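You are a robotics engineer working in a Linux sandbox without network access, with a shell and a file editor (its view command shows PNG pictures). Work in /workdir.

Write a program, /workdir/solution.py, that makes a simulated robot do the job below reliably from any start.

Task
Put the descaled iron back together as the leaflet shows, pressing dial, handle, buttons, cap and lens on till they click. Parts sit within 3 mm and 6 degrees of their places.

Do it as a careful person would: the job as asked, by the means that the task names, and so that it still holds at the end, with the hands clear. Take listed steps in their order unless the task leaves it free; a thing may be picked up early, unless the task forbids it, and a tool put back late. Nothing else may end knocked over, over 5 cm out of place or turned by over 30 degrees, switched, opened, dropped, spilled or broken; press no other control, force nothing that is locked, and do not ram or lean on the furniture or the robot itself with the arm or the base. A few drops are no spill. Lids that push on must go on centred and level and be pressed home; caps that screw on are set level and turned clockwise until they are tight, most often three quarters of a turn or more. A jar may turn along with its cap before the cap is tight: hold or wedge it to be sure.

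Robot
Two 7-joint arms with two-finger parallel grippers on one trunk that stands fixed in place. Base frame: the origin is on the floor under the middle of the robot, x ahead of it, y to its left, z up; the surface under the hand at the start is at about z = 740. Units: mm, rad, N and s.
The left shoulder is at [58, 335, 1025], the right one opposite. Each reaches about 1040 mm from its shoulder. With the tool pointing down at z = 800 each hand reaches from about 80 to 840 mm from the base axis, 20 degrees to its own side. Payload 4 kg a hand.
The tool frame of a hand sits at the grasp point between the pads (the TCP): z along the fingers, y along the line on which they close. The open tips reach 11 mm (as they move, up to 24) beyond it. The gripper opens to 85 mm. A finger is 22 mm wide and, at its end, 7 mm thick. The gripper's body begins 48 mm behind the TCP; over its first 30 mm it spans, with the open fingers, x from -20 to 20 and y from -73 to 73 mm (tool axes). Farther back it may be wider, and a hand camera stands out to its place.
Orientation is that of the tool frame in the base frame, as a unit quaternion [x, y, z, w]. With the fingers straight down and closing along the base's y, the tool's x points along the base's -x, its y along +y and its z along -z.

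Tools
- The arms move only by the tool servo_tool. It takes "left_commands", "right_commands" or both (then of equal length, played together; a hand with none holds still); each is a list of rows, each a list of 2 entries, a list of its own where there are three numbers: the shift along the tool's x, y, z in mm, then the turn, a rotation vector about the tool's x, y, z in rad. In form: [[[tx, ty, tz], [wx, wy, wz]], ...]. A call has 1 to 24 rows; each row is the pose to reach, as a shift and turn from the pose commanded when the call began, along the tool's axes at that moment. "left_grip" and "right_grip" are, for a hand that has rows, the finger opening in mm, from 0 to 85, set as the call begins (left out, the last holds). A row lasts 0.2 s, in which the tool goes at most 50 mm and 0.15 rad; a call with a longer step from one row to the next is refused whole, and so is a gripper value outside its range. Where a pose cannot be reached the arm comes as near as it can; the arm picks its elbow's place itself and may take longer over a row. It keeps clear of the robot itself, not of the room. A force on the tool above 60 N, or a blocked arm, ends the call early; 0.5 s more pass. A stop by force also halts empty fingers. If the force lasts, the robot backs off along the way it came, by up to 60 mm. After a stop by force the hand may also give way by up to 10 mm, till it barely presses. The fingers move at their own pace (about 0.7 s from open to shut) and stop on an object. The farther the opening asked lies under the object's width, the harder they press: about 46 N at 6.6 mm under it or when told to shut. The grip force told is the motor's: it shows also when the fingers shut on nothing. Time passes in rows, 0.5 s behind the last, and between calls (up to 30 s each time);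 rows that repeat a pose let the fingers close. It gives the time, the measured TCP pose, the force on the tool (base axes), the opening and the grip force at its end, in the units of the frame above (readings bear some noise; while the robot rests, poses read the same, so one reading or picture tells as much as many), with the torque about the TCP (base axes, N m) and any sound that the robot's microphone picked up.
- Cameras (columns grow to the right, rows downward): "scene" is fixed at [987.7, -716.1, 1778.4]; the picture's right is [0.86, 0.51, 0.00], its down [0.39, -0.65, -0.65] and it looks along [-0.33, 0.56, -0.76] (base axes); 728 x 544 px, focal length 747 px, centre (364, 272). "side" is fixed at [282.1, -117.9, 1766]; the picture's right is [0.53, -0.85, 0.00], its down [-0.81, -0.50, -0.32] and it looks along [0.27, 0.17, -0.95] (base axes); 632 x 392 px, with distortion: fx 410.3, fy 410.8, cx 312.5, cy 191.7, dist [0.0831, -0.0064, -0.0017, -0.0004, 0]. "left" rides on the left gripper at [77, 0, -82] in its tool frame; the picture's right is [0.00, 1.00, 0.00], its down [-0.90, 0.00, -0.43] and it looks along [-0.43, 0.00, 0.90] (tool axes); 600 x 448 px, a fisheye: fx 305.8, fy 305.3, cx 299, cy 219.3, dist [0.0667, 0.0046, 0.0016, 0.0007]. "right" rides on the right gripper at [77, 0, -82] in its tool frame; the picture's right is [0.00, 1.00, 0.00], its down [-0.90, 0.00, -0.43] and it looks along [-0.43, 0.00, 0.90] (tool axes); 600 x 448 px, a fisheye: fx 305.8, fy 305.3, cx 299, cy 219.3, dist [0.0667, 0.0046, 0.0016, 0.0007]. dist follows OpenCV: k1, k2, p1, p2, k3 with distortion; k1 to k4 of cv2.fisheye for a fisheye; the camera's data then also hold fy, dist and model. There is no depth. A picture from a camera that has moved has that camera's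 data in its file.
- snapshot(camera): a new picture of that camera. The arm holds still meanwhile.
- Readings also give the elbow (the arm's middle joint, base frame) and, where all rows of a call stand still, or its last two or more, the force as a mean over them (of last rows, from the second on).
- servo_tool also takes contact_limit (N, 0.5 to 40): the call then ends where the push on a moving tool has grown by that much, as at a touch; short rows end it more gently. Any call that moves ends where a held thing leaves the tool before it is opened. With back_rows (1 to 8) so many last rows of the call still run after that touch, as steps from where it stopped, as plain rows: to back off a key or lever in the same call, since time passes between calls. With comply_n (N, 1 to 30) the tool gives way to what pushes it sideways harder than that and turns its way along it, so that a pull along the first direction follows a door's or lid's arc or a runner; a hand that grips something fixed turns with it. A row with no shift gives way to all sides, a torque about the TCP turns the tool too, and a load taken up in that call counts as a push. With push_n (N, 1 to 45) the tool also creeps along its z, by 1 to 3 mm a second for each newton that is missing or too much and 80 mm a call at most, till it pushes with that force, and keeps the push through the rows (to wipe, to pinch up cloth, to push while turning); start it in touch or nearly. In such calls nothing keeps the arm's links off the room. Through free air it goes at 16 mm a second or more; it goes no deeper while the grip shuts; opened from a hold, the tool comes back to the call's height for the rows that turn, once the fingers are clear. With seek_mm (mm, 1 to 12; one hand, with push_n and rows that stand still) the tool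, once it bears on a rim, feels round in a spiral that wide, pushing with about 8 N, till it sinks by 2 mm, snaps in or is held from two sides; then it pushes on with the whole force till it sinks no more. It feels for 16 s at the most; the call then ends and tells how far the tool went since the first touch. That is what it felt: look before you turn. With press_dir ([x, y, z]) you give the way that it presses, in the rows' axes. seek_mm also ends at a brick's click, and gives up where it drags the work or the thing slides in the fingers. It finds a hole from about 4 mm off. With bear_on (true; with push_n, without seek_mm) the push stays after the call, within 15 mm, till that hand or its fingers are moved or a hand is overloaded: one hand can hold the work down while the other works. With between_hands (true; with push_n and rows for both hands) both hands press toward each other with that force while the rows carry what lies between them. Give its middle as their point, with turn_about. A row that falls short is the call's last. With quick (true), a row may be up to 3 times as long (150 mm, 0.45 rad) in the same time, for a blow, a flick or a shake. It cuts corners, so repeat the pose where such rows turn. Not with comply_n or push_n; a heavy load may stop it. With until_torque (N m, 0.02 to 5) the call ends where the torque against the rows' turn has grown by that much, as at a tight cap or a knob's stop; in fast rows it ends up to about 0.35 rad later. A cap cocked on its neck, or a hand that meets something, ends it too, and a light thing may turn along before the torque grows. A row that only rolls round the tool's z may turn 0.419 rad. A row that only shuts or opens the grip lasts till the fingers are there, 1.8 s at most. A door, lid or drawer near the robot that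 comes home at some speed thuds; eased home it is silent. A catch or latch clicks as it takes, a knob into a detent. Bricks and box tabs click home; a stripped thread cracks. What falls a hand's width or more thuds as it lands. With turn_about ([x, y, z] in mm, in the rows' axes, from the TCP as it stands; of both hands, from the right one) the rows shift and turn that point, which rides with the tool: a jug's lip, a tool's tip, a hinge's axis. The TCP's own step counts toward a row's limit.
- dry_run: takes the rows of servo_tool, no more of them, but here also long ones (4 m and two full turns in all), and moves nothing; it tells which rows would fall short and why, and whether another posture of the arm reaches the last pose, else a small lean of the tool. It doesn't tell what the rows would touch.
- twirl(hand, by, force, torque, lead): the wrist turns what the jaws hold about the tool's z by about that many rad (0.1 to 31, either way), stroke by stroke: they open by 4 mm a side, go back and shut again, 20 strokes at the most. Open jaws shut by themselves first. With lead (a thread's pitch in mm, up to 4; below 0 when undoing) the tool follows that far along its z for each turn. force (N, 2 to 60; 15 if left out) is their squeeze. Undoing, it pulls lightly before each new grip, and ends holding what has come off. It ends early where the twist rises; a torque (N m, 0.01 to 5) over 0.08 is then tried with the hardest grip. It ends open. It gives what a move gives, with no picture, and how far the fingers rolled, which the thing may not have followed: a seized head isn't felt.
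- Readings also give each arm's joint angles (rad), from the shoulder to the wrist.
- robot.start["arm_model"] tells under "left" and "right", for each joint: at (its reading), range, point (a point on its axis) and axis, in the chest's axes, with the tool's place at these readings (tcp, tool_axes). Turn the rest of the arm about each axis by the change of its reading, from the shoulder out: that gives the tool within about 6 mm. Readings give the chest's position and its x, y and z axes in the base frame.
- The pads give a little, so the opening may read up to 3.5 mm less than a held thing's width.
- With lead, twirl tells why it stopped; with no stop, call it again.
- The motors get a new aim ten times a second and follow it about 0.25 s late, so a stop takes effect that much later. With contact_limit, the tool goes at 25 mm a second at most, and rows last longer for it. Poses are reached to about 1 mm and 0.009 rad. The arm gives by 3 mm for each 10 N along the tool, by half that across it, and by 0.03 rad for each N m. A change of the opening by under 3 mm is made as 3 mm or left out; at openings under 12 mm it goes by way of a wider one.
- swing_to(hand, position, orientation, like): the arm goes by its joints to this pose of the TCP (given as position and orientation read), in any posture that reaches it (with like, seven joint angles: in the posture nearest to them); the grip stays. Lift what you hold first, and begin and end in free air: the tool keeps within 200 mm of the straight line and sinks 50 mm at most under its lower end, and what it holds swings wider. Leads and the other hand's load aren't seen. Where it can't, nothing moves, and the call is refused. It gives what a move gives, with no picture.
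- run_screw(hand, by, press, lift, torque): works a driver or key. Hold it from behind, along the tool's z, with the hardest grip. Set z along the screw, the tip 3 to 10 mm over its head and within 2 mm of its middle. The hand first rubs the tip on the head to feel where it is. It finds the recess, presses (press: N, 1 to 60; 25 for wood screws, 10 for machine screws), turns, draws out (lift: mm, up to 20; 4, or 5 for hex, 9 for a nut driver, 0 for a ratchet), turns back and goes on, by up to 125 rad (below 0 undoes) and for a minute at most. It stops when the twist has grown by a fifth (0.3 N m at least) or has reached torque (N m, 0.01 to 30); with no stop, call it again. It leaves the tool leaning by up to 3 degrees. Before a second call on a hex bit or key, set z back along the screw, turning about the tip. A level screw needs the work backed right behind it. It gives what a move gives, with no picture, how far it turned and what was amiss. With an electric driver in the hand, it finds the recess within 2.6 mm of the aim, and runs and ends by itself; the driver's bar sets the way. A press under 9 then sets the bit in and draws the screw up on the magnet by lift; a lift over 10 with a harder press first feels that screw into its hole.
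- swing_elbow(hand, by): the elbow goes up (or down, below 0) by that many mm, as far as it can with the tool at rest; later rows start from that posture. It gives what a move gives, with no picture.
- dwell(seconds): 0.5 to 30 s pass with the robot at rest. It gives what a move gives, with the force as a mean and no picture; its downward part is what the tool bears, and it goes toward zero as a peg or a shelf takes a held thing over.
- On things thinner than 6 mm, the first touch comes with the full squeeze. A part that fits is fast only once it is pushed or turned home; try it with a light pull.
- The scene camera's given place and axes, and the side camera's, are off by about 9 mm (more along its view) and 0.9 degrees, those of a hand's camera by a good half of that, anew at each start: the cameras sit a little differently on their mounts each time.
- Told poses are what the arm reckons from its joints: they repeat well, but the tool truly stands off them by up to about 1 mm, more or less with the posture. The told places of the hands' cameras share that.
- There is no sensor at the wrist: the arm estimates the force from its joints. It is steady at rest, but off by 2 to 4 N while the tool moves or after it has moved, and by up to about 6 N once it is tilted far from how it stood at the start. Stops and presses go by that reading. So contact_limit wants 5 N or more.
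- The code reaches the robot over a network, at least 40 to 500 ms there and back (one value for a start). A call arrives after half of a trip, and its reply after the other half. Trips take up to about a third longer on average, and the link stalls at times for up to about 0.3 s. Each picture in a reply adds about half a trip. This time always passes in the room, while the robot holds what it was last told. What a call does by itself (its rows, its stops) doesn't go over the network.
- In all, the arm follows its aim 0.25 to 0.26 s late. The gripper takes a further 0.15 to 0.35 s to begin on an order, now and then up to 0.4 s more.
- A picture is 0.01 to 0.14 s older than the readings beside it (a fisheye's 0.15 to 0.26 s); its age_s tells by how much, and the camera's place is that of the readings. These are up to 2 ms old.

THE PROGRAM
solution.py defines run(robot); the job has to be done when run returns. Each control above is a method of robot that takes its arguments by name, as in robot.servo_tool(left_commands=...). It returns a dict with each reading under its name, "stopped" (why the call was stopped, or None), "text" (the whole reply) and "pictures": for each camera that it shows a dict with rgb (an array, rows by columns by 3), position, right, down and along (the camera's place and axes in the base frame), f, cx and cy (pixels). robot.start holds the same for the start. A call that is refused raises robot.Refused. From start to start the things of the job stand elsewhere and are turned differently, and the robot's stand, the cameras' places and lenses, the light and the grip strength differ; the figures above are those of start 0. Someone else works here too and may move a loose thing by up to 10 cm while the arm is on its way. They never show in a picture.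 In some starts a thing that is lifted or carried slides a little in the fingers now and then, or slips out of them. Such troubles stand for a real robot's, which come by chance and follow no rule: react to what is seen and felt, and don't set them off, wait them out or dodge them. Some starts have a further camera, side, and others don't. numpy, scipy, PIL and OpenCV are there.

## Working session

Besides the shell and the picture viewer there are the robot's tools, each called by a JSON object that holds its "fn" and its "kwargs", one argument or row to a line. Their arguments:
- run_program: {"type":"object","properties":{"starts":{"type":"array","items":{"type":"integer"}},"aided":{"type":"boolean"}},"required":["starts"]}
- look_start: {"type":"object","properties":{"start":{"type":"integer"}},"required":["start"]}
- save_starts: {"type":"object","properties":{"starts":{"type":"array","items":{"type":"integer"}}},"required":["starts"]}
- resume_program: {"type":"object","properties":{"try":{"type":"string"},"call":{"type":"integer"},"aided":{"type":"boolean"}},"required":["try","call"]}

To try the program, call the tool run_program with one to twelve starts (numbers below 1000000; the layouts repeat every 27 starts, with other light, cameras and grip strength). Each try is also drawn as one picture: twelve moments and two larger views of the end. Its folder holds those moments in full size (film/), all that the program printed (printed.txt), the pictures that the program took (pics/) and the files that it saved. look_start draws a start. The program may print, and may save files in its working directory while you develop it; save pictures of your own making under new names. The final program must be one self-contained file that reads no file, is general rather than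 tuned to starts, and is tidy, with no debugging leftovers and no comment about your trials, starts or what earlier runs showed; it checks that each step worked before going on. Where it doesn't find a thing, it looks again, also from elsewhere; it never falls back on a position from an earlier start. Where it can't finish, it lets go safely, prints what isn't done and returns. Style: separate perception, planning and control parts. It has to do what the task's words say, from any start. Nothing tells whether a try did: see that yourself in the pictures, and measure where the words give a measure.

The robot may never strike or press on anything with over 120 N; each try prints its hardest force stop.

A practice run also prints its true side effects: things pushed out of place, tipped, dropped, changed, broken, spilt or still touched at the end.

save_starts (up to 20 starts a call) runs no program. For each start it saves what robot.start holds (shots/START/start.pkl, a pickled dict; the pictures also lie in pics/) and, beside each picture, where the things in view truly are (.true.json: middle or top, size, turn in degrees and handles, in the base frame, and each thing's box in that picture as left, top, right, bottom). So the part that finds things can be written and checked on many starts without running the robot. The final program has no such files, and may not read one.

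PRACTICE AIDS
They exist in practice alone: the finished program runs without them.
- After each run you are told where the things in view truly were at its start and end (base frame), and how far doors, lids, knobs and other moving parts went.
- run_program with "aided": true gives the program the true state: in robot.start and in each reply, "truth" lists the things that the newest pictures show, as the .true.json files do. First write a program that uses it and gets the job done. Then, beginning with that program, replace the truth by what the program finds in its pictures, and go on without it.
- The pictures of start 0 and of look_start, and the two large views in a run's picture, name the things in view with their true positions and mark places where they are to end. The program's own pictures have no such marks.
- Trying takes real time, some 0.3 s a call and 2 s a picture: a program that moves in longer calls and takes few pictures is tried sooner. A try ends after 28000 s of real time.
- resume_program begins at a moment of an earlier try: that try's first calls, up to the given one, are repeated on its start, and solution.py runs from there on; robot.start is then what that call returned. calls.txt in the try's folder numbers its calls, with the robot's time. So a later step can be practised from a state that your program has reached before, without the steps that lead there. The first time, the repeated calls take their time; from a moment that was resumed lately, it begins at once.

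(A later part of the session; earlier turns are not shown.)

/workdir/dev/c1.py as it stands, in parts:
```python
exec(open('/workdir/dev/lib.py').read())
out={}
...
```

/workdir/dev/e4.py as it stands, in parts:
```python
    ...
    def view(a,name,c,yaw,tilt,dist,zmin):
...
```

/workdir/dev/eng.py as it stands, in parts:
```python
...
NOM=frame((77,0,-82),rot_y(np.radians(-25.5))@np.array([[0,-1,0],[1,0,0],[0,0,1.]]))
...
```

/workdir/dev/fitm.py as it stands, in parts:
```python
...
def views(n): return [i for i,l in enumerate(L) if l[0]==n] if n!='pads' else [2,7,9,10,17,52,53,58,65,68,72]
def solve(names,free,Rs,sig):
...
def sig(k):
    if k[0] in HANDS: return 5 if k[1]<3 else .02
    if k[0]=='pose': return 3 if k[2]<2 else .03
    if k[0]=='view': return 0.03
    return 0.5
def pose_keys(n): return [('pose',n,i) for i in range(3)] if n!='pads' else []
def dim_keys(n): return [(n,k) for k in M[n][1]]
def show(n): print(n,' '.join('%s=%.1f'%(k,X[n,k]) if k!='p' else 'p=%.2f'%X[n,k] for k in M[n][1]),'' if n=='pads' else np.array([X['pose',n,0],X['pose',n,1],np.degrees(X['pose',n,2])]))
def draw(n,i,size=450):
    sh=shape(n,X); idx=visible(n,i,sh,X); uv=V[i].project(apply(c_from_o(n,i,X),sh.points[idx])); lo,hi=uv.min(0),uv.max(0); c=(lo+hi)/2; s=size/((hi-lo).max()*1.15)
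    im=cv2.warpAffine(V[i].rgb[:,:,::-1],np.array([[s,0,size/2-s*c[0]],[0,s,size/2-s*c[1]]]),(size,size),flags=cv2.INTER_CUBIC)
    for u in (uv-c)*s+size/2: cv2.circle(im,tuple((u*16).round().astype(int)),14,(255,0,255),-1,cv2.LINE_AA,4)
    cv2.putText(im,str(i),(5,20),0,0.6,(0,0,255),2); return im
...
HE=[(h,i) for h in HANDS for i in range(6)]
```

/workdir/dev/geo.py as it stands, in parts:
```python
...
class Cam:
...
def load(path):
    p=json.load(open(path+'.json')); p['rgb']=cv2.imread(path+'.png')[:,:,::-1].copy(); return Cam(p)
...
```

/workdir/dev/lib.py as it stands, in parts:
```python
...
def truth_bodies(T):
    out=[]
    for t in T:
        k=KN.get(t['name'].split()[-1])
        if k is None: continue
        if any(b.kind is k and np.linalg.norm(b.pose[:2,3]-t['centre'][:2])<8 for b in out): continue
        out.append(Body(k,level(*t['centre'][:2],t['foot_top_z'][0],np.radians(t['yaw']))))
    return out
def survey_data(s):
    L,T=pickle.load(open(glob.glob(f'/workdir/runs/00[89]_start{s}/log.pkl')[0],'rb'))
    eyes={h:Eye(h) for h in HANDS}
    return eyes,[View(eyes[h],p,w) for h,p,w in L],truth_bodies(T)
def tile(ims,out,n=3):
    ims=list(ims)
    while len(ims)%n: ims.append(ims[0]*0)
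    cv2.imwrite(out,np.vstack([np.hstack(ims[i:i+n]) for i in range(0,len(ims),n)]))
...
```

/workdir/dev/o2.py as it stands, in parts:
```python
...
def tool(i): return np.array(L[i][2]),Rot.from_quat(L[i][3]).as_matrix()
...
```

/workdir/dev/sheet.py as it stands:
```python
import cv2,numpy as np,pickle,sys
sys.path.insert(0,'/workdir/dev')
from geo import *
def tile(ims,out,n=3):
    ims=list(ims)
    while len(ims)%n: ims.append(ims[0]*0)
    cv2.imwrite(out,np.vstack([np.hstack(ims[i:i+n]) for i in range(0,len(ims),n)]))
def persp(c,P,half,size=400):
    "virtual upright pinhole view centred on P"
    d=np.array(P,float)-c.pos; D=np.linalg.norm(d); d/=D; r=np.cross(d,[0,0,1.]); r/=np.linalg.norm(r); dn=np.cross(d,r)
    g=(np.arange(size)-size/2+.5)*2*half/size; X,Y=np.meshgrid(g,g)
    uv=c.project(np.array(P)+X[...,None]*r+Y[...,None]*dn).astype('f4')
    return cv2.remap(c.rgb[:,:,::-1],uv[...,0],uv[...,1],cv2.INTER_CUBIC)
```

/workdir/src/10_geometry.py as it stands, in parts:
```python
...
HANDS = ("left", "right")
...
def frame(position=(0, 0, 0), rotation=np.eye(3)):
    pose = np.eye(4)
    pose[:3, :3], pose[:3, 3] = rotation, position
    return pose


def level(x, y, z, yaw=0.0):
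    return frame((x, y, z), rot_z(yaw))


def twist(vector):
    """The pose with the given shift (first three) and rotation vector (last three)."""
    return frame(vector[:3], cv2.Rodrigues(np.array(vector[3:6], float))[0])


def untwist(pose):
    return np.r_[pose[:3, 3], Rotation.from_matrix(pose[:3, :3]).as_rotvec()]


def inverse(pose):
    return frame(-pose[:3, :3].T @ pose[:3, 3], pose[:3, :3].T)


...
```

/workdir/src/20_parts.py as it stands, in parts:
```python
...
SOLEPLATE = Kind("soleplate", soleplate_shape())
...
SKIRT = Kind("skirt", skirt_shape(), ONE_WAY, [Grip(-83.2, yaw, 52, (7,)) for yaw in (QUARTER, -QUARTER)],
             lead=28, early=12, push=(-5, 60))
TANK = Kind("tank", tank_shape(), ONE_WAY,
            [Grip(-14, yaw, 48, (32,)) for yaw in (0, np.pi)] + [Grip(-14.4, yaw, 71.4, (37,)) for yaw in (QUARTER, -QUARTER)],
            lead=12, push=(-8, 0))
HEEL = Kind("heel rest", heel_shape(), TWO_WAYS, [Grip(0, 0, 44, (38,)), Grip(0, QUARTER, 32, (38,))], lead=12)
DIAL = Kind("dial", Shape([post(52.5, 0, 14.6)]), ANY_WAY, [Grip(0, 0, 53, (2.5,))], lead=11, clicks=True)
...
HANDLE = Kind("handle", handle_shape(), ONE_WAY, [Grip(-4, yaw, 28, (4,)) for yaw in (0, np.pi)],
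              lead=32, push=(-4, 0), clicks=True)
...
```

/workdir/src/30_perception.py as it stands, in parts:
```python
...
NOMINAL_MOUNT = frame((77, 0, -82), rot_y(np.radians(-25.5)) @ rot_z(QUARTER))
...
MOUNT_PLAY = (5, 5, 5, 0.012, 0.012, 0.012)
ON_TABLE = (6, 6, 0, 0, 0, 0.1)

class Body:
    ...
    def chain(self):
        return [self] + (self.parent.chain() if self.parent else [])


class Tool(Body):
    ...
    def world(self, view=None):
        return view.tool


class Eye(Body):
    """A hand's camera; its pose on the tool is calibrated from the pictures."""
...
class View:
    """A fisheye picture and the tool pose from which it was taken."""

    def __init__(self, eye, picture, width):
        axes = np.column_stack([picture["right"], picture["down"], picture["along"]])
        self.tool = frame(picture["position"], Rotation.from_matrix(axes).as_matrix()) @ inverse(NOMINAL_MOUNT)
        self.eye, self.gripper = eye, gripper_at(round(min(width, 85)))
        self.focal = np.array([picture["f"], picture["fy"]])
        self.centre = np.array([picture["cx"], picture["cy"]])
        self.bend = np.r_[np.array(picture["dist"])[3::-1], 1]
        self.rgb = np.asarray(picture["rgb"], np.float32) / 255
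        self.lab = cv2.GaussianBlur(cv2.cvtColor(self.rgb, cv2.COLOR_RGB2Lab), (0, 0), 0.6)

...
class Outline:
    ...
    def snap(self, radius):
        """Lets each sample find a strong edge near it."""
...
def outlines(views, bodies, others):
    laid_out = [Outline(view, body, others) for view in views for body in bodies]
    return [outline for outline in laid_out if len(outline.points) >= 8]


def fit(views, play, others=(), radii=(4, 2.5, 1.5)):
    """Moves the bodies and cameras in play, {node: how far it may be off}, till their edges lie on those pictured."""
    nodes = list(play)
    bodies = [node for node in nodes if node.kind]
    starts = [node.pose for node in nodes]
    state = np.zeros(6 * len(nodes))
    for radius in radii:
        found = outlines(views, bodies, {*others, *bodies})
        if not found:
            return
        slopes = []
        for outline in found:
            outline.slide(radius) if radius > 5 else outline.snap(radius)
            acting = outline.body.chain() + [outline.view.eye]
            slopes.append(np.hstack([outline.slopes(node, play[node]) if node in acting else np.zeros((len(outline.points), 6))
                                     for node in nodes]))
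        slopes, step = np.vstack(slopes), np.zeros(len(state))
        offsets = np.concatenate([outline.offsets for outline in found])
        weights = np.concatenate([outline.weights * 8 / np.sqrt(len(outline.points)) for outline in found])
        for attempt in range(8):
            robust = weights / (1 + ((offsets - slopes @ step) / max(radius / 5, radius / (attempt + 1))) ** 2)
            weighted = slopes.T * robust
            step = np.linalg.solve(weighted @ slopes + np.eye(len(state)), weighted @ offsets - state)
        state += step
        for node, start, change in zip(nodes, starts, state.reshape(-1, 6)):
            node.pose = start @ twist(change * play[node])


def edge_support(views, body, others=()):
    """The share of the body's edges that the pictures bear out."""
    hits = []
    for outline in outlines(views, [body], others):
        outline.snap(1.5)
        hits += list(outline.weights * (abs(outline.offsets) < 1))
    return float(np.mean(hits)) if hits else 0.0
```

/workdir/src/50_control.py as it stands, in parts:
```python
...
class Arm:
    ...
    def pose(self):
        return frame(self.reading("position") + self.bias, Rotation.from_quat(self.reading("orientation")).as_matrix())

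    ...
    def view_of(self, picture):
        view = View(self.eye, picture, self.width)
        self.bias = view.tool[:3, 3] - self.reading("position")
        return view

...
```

```bash
cd /workdir; cat > dev/c2.py <<'E'
exec(open('/workdir/dev/lib.py').read())
for s in (13,9,10):
    eyes,V,B=survey_data(s)
    big=[b for b in B if b.kind in (SOLEPLATE,SKIRT,TANK,HANDLE,HEEL,DIAL)]
    sh=lambda: print(s,*[(untwist(inverse(NOMINAL_MOUNT)@e.pose)*[1,1,1,1e3,1e3,1e3]).round(1) for e in eyes.values()])
    for R in ((14,8),(4,2.5,1.5),(4,2.5,1.5),(1.5,1.5,1.5)):
        fit(V,{**{b:ON_TABLE for b in big},**{e:MOUNT_PLAY for e in eyes.values()}},B,R); sh()
    for b in B:
        if b not in big: fit(V,{b:ON_TABLE},B,(3,2,1.5))
    fit(V,{**{b:ON_TABLE for b in B},**{e:MOUNT_PLAY for e in eyes.values()}},B,(2.5,1.5,1.5,1.5)); sh()
    print([round(np.mean([edge_support([v],b,B) for b in big if edge_support([v],b,B)>0] or 0),2) for v in V])
    if s==13:
        for v in V:
            O=outlines([v],B,B); A=[];b=[]
            for o in O: o.snap(3); A.append(o.across[o.weights>.8]); b.append(o.offsets[o.weights>.8])
            A=np.vstack(A);b=np.concatenate(b); d=np.zeros(2)
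            for _ in range(9): w=1/(1+((b-A@d)/.4)**2); d=np.linalg.solve(A.T*w@A,A.T*w@b)
            print(v.eye.hand,len(b),d,np.median(abs(b)).round(2))
E
python3 dev/c2.py
```

```text
13 [ 2.3  0.1 -4.6 -2.9  0.9 -0.3] [ 0.6  5.4  6.5 -3.6 -2.9 -4.6]
13 [ 2.   0.1 -4.9 -3.4  1.7  0.1] [ 0.1  5.2  7.3 -4.1 -1.5 -4.3]
13 [ 2.   0.1 -4.9 -3.4  1.7  0.1] [ 0.1  5.2  7.3 -4.1 -1.5 -4.3]
13 [ 2.   0.  -5.  -3.5  1.7  0.1] [ 0.   5.2  7.3 -4.1 -1.5 -4.3]
13 [ 1.8  0.4 -4.4 -2.6  2.2 -0.2] [ 0.3  5.4  6.7 -3.6 -2.2 -4. ]
[np.float64(0.74), np.float64(0.83), np.float64(0.95), np.float64(0.82), np.float64(0.85), np.float64(0.77), np.float64(0.69), np.float64(0.71), np.float64(0.58), np.float64(0.69), np.float64(0.53), np.float64(0.69)]
left 3930 [-0.13 -0.15] 0.35
right 3727 [0.11 0.08] 0.27
right 374 [-0.32  0.08] 0.33
right 2230 [ 0.04 -0.07] 0.31
right 2003 [-0.14 -0.3 ] 0.46
right 3900 [-0.22  0.14] 0.36
right 853 [ 0.13 -0.09] 0.36
left 1650 [-0.42  0.07] 0.43
left 2537 [ 0.47 -0.24] 0.48
left 2332 [0.18 0.09] 0.39
left 2231 [-0.29  0.63] 0.65
left 1870 [ 0.05 -0.12] 0.37
9 [ 1.   1.8 -1.2 -3.7 -0.5 -7.4] [ 0.7 -3.3  4.9 -4.4 -6.9 -1.6]
9 [ 1.7  3.2 -1.9  0.6 -2.  -7.5] [ 0.4 -4.1  6.2 -6.1 -6.3 -2.3]
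9 [ 1.7  3.2 -1.9  0.7 -2.1 -7.4] [ 0.4 -4.1  6.2 -6.2 -6.3 -2.3]
9 [ 1.8  3.3 -1.9  0.7 -2.2 -7.4] [ 0.4 -4.1  6.3 -6.2 -6.2 -2.3]
9 [ 2.1  2.9 -1.2 -0.2 -3.2 -8. ] [-0.  -3.3  5.3 -4.1 -5.8 -2. ]
[np.float64(0.78), np.float64(0.82), np.float64(0.45), np.float64(0.6), np.float64(0.66), np.float64(0.69), np.float64(0.64), np.float64(0.79), np.float64(0.72), np.float64(0.77), np.float64(0.71), np.float64(0.61)]
10 [ 0.2 -2.6  7.3  0.3 -3.5  1.2] [-0.6 10.7 14.9  5.4 -4.1  0.8]
10 [ 0.2 -2.7  7.4 -0.2 -3.4  3.4] [-0.9 10.5 15.3  5.  -3.8  2.1]
10 [ 0.2 -2.7  7.4 -0.2 -3.4  3.4] [-0.9 10.5 15.4  4.9 -3.8  2.1]
10 [ 0.3 -2.7  7.4 -0.2 -3.4  3.5] [-0.8 10.6 15.4  5.  -3.9  2.1]
10 [ 0.3 -2.7  7.6 -0.1 -3.5  3.4] [-1.  11.  15.3  5.8 -3.7  1.7]
[np.float64(0.77), np.float64(0.79), np.float64(0.5), np.float64(0.63), np.float64(0.73), np.float64(0.62), np.float64(0.69), np.float64(0.73), np.float64(0.8), np.float64(0.77), np.float64(0.75), np.float64(0.79)]
```

```bash
cd /workdir; python3 - <<'E'
s=open('src/30_perception.py').read()
s=s.replace("return view.tool","return view.pose").replace("self.tool = frame(picture","self.pose = frame(picture")
s=s.replace("acting = outline.body.chain() + [outline.view.eye]","acting = outline.body.chain() + [outline.view, outline.view.eye]")
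s=s.replace('''    """A fisheye picture and the tool pose from which it was taken."""
''','''    """A fisheye picture and the tool pose from which it was taken."""

    kind = None
''')
s=s.replace("ON_TABLE = (6","ARM_PLAY = (0.5, 0.5, 0.5, 0.001, 0.001, 0.001)\nON_TABLE = (6")
open('src/30_perception.py','w').write(s)
s=open('src/50_control.py').read()
s=s.replace("view.tool[","view.pose[")
open('src/50_control.py','w').write(s)
E
cat > dev/c2.py <<'E'
exec(open('/workdir/dev/lib.py').read())
sh=lambda: print(s,*[(untwist(inverse(NOMINAL_MOUNT)@e.pose)*[1,1,1,1e3,1e3,1e3]).round(1) for e in eyes.values()])
for s in (13,9,10,-1):
    if s<0:
        L,T=pickle.load(open('runs/006_start13/log.pkl','rb')); eyes={h:Eye(h) for h in HANDS}; B=truth_bodies(T)
        V=[View(eyes[l[5]],l[1],85) for l in L if l[0] in ('soleplate','skirt','tank','handle','dial','rest')]; print([(v.eye.hand[0],l) for v,l in zip(V,[l[0][:2] for l in L if l[0] in ('soleplate','skirt','tank','handle','dial','rest')])])
    else: eyes,V,B=survey_data(s)
    big=[b for b in B if b.kind in (SOLEPLATE,SKIRT,TANK,HANDLE,HEEL,DIAL)]
    fit(V,{**{b:ON_TABLE for b in big},**{e:MOUNT_PLAY for e in eyes.values()}},B,(14,8,4,2.5)); sh(); P=[v.pose for v in V]
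    fit(V,{**{b:ON_TABLE for b in B},**{e:MOUNT_PLAY for e in eyes.values()},**{v:ARM_PLAY for v in V}},B,(2.5,1.5,1.5,1.5)); sh()
    for v,p in zip(V,P):
        O=outlines([v],big,B)
        for o in O: o.snap(2)
        if s in(13,-1) and O: print(v.eye.hand[0],p[:3,3].round(),np.degrees(np.arctan2(-p[0,1],p[1,1])).round(),v.pose[:3,3]-p[:3,3],(1e3*untwist(v.pose@inverse(p))[3:]).round(1),np.median(abs(np.concatenate([o.offsets[o.weights>.8] for o in O]))).round(2))
E
python3 dev/c2.py | cut -c1-150
```

```text
13 [ 2.   0.1 -4.8 -3.3  1.7  0. ] [ 0.1  5.3  7.1 -3.9 -1.7 -4.3]
13 [ 1.9  0.7 -5.4 -1.4  1.8  0. ] [-0.1  5.4  6.3 -3.8 -1.  -3. ]
l [ 495.  223. 1057.] 0.0 [0.31 0.2  0.22] [ 0.9 -0.5 -0.2] 0.26
r [ 444. -124. 1057.] 0.0 [-0.29 -0.31 -0.06] [-0.9  0.5 -0.5] 0.17
r [ 600. -410.  990.] -90.0 [ 0.04 -0.36  0.04] [-0.3 -0.1  0.2] 0.29
r [ 620. -111.  990.] -90.0 [-0.15 -0.33  0.16] [-0.2  0.4  0.2] 0.37
r [ 640. -150.  960.] -180.0 [-0.44 -0.31 -0.12] [-0.7  0.3 -0.2] 0.26
r [ 570. -169.  910.] 90.0 [-0.04 -0.6  -0.27] [0.1 0.5 0.6] 0.25
r [ 599. -420.  990.] 90.0 [-0.06 -0.19 -0.19] [-0.5 -0.1 -0.2] 0.32
l [599. 410. 990.] 90.0 [-0.32  0.49 -0.19] [ 0.6  0.3 -0. ] 0.3
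l [619. 110. 990.] 90.0 [ 0.49  0.38 -0.02] [ 0.6 -0.8  0.2] 0.34
l [639. 150. 960.] 180.0 [0.26 0.22 0.05] [ 1.  -0.2 -0.2] 0.32
l [570. 170. 910.] -90.0 [ 0.24  0.68 -0.31] [ 0.9 -0.3  0.8] 0.34
l [600. 420. 989.] -90.0 [-0.05  0.22 -0.  ] [ 0.6  0.1 -0.1] 0.31
9 [ 1.7  3.1 -1.8  0.4 -1.9 -7.5] [ 0.4 -3.9  6.  -5.8 -6.2 -2.2]
9 [ 2.   3.4 -2.3  1.1 -3.  -8.3] [-0.3 -3.1  4.1 -4.  -4.8 -0.3]
10 [ 0.1 -2.7  7.4 -0.1 -3.1  3. ] [-0.9 10.5 15.2  4.9 -3.8  2. ]
10 [ 0.5 -1.8  6.7  2.4 -3.9  3.4] [-1.  10.7 14.   5.3 -3.5  3.1]
[('l', 'sk'), ('l', 'sk'), ('l', 'sk'), ('l', 'sk'), ('l', 'sk'), ('l', 'sk'), ('l', 'sk'), ('l', 'sk'), ('l', 'sk'), ('l', 're'), ('l', 're'), ('l', 
-1 [ 1.7  0.4 -5.6 -2.4  1.3  1.8] [-0.3  4.9  6.7 -4.3 -0.8 -3.8]
-1 [ 1.8  0.5 -5.7 -2.1  1.1  0.8] [-0.4  5.1  6.2 -3.9 -1.2 -3. ]
l [593. 305. 852.] 0.0 [ 0.63  0.29 -0.01] [ 1.4 -0.6 -0.3] 0.23
l [563. 335. 852.] 90.0 [0.02 0.25 0.21] [ 0.4  0.2 -0.3] 0.23
l [534. 305. 852.] -180.0 [ 0.11  0.25 -0.1 ] [ 0.8 -0.6 -0.2] 0.29
l [564. 276. 853.] -90.0 [0.36 0.39 0.12] [ 1.5  0.2 -0.2] 0.22
l [563. 280. 855.] 90.0 [0.59 0.05 0.5 ] [ 1.2 -0.1 -0.7] 0.24
l [539. 305. 854.] 0.0 [-0.15 -0.43 -0.08] [ 0.4  0.  -0.8] 0.26
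l [495. 306. 906.] -180.0 [-0.11 -0.39 -0.02] [ 0.4 -0.1 -0.5] 0.28
l [564. 375. 906.] 90.0 [-0.44  0.79 -0.08] [ 0.7  0.3 -0.3] 0.25
l [563. 237. 907.] -90.0 [1.01 0.2  0.31] [ 1.  -0.6 -0.5] 0.3
l [665. 443. 863.] -12.0 [-0.04  0.91 -0.24] [ 0.4  0.2 -0. ] 0.24
l [633. 490. 863.] 78.0 [-0.21  0.67  0.06] [ 0.3  0.2 -0.1] 0.26
l [586. 460. 863.] 168.0 [-0.24  0.5  -0.09] [0.8 0.2 0.1] 0.29
l [618. 413. 863.] -102.0 [ 0.05  0.41 -0.11] [ 0.6 -0.   0.4] 0.31
l [622. 453. 874.] -12.0 [-0.44  0.11 -0.34] [ 0.3  0.1 -0.3] 0.21
l [625. 449. 874.] 78.0 [0.35 0.34 0.22] [ 0.1 -0.1 -0.1] 0.16
l [626. 455. 875.] -102.0 [-0.02  0.55 -0.22] [1.7 0.3 1.7] 0.31
l [638. 461. 873.] 33.0 [-0.25  0.2   0.06] [ 0.1  0.2 -0.2] 0.24
l [616. 465. 873.] 123.0 [ 0.18  0.63 -0.16] [ 0.6  0.2 -0.2] 0.23
l [494. 427. 857.] 13.0 [ 0.07  0.39 -0.12] [ 0.5 -0.  -0.2] 0.22
l [455. 451. 857.] 103.0 [-0.58  0.11  0.03] [ 0.1  0.3 -0.3] 0.24
l [432. 412. 857.] -167.0 [-0.39 -0.01 -0.21] [ 0.5  0.1 -0.3] 0.18
l [470. 389. 857.] -77.0 [-0.13  0.07 -0.01] [ 0.5  0.2 -0.3] 0.23
l [467. 394. 859.] 103.0 [ 0.52 -0.11  0.5 ] [ 0.3 -0.1 -0.3] 0.22
l [489. 425. 859.] -167.0 [-0.1   0.39 -0.36] [1.4 0.3 0.3] 0.27
l [457. 445. 859.] -77.0 [-0.7  -0.2  -0.45] [0.4 1.2 0.4] 0.32
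l [550.  91. 862.] -94.0 [ 1.02  0.21 -0.27] [ 0.5 -0.4  0.5] 0.37
l [580. 117. 863.] -4.0 [ 0.78  0.53 -0.24] [ 1.3 -0.1  0. ] 0.23
l [553. 147. 862.] 86.0 [ 0.55 -0.12  0.1 ] [ 1.4 -0.3  0.2] 0.29
l [524. 121. 863.] 176.0 [ 0.54 -0.14 -0.04] [ 1.4 -0.   0. ] 0.26
l [556. 184. 883.] -94.0 [ 0.08  0.56 -0.49] [0.7 0.1 1.4] 0.37
l [486. 123. 883.] -4.0 [-0.2  -0.5   0.01] [ 1.1 -0.1 -0.8] 0.3
l [546.  53. 883.] 86.0 [ 1.1  -0.55  0.08] [ 2.  -0.9  0.6] 0.41
r [551.  90. 862.] -94.0 [-0.37 -0.16  0.04] [-0.7  0.3  0.3] 0.27
r [581. 116. 862.] -4.0 [-0.29  0.07 -0.13] [-0.8  0.2  0.2] 0.18
r [554. 146. 862.] 86.0 [-0.48  0.02 -0.05] [-0.8  0.6 -0.5] 0.2
r [524. 120. 862.] 176.0 [-0.62 -0.62 -0.19] [-1.1  0.3 -0.4] 0.23
r [549.  54. 850.] -94.0 [-0.34 -0.4  -0.16] [-0.1  0.3  0.1] 0.33
r [533. 140. 876.] -49.0 [-0.57 -0.15  0.26] [-1.   0.4  0.2] 0.3
r [530.  99. 876.] 41.0 [-0.49 -0.4  -0.07] [-0.5  0.4 -0.2] 0.18
r [ 605. -149.  852.] -105.0 [ 0.02 -0.57  0.17] [-0.2 -0.1  0.3] 0.3
r [ 653. -122.  852.] -15.0 [ 0.19 -0.35 -0.39] [-0.9  0.  -0.8] 0.26
r [625. -74. 852.] 75.0 [-0.24 -0.33 -0.07] [-1.1  0.3 -0.4] 0.26
r [ 578. -102.  852.] 165.0 [-0.48 -0.66  0.01] [-1.   0.2  0.2] 0.24
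r [ 612. -111.  864.] -15.0 [-0.17 -0.52  0.01] [-0.6  0.2 -0.3] 0.21
r [ 615. -115.  863.] 75.0 [ 0.03 -0.22 -0.24] [0.8 0.5 0.7] 0.32
r [ 623. -125.  862.] -60.0 [-0.16 -0.53  0.39] [-0.3  0.2  0.6] 0.27
r [ 629. -104.  862.] 30.0 [-0.25 -0.42 -0.16] [-0.7  0.2 -0.4] 0.29
r [ 662. -223.  817.] 169.0 [ 0.14 -0.67 -0.1 ] [-0.3  0.1  0. ] 0.36
r [ 697. -247.  836.] 79.0 [ 0.07 -0.31 -0.2 ] [0.5 0.3 0.2] 0.37
```

```bash
cd /workdir; cat > dev/f4.py <<'E'
import sys; sys.path.insert(0,'/workdir/dev')
from fitm import *
names=['skirt','soleplate','tank','handle','rest','dial','thermostat']
solve(names,[('pose','skirt',0)],[1.5],sig)
VK=[('view',i,k) for n in names for i in views(n) for k in range(3)]
for k in VK: X[k]=0.
s2=lambda k: 0.3 if k[0]=='view' else sig(k)
solve(names,HE+sum([pose_keys(n) for n in names],[])+VK,[3,2,1.5],s2); print(np.array([X[k] for k in HE])*np.tile([1,1,1,1e3,1e3,1e3],2))
for n in ('skirt','soleplate','tank','handle'): X[n,'p']=X.get((n,'p'),0)
solve(names,HE+sum([pose_keys(n)+[k for k in dim_keys(n) if k[1] not in('p',)] for n in names],[])+VK,[2,1.5,1.5],s2); print(np.array([X[k] for k in HE])*np.tile([1,1,1,1e3,1e3,1e3],2))
for n in names: show(n)
tile([draw('skirt',views('skirt')[0],600),draw('soleplate',views('soleplate')[1],600),draw('tank',views('tank')[0],600),draw('tank',views('tank')[1],600),draw('handle',views('handle')[1],600),draw('rest',views('rest')[1],600)],'/workdir/v/a.png')
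E
time python3 dev/f4.py
```

```text
1.5 30994 0.343 | 
3 30996 0.26 | 2 30949 0.248 | 1.5 30951 0.238 | 
[ 1.39  0.22 -5.78 -3.62  3.59 -0.71 -0.97  5.56  6.17 -1.71  4.21 -8.17]
2 30951 0.203 | 1.5 31027 0.193 | 1.5 31032 0.19 | 
[ 1.41  0.32 -5.85 -2.94  3.36 -0.2  -0.69  5.54  5.92 -2.01  1.36 -4.35]
skirt b0=-110.8 n0=113.2 w0=110.2 b1=-108.2 n1=111.6 w1=104.3 p=2.75 r=5.7 h=15.9 rx=-90.2 ry=16.0 dh=7.1 fx=8.1 ds=17.0 px0=-57.2 px1=-18.7 pw=28.6 [564.31 304.99   0.53]
soleplate b0=-114.3 n0=117.2 w0=113.0 h0=3.9 b1=-109.4 n1=107.8 w1=102.3 p=2.75 r=5.5 h=16.0 rx=-92.1 ry=16.0 dp=6.7 fx=6.2 ds=16.9 px0=-58.6 px1=-21.3 pw=27.3 [552.08 117.08 -93.42]
tank b0=-160.6 n0=58.7 w0=96.9 cut=-50.0 r=3.5 h0=13.7 ins=3.1 h1=24.0 tb=-50.1 tx=-0.1 tf=21.4 tw=48.4 tn=30.1 tr=5.5 h=54.0 py=12.6 dp=13.6 rx=6.3 dr=8.8 nx=36.4 dn=13.2 hn=31.7 di=8.6 [ 616.66 -110.09 -104.61]
handle b=-85.9 f=86.1 wr=45.8 wf=48.0 wb=28.1 x1=-54.8 x2=16.1 x3=65.1 wn=30.0 r=10.8 h0=13.8 h=24.1 ins=-0.0 py=12.6 dp=9.2 rx=71.1 dr=17.1 lx=-69.1 dl=6.1 [463.03 419.6   13.2 ]
rest w0=96.2 r=7.7 h0=14.6 b1=-19.1 f1=16.0 w1=96.3 h1=33.8 b2=-16.9 f2=15.8 w2=47.8 tb=-16.2 tf=15.8 tw=43.6 h=53.8 kb=-8.0 kf=6.4 kw=19.5 kh=64.8 [625.59 451.64 -11.72]
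dial d=52.4 h=14.4 [ 701.89 -229.93  -11.42]
thermostat l=36.4 w=26.2 r=3.2 h0=12.9 l1=32.1 w1=20.0 r1=2.3 h1=19.8 dc=12.2 h2=27.1 ds=5.9 h=36.8 [ 460.67 -172.16 -110.11]
real	0m9.221s
user	0m11.476s
sys	0m0.608s
```

View /workdir/v/a.png

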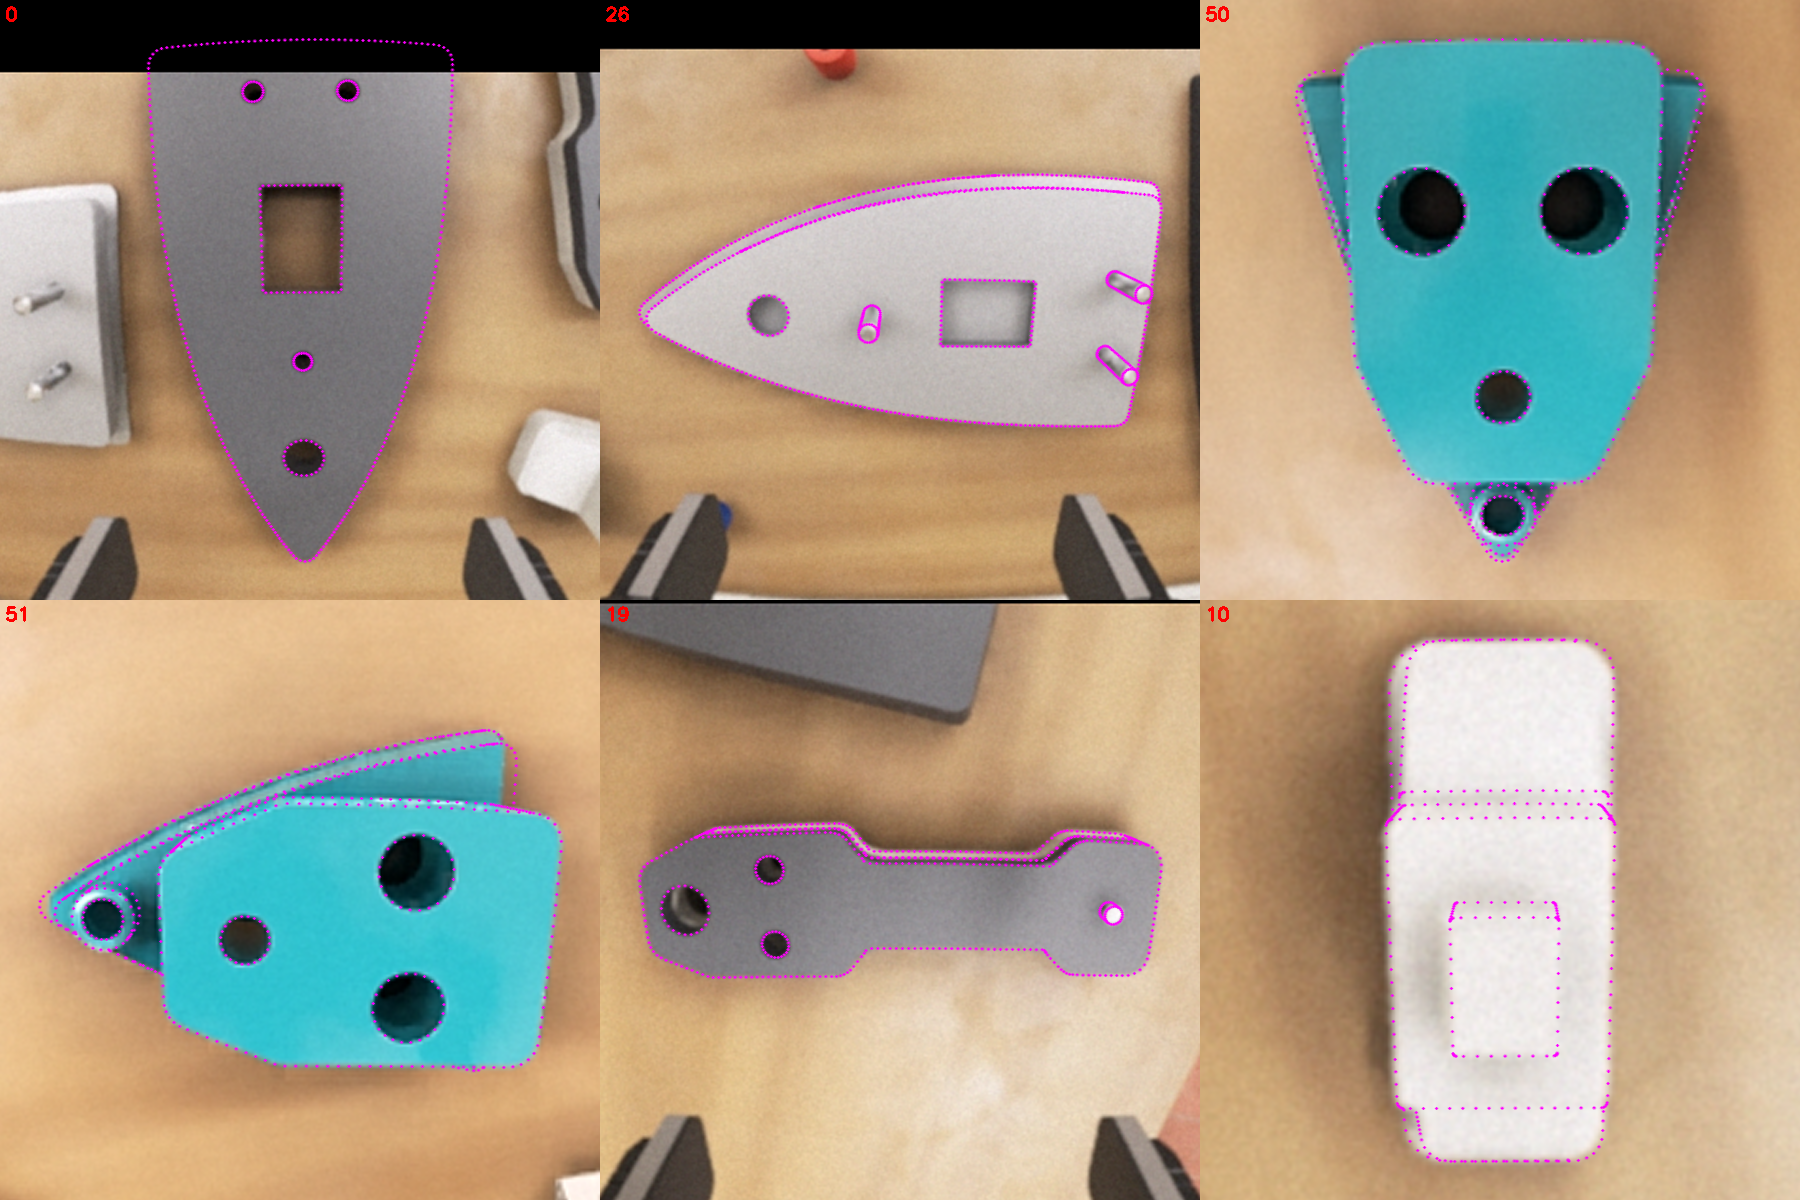

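```bash
cd /workdir; cat > dev/f5.py <<'E'
import sys; sys.path.insert(0,'/workdir/dev')
from fitm import *
from geo import Cam
from sheet import persp
ims=[]
for i in views('rest'):
    c=Cam(L[i][1]); m=V[i].tool@NOM@twist([1.8,.5,-5.7,-.002,.001,.0008]); c.pos=m[:3,3]; c.R=m[:3,:3]
    im=persp(c,(625.5,451.6,770),58,450).astype('f4'); g=im.mean(2); hi=np.percentile(g,99)
    im=np.clip((im-hi*0.55)/(hi*0.47),0,1)*255; im=im.astype('u1')
    e=inverse(level(625.5,451.6,740,np.radians(-11.7)))@np.r_[c.pos,1]
    cv2.putText(im,'%d eye %d %d %d'%(i,*e[:3]),(5,20),0,0.6,(0,0,255),2); ims.append(im)
tile(ims,'/workdir/v/a.png',3)
E
python3 dev/f5.py
```

```text
(no output)
```

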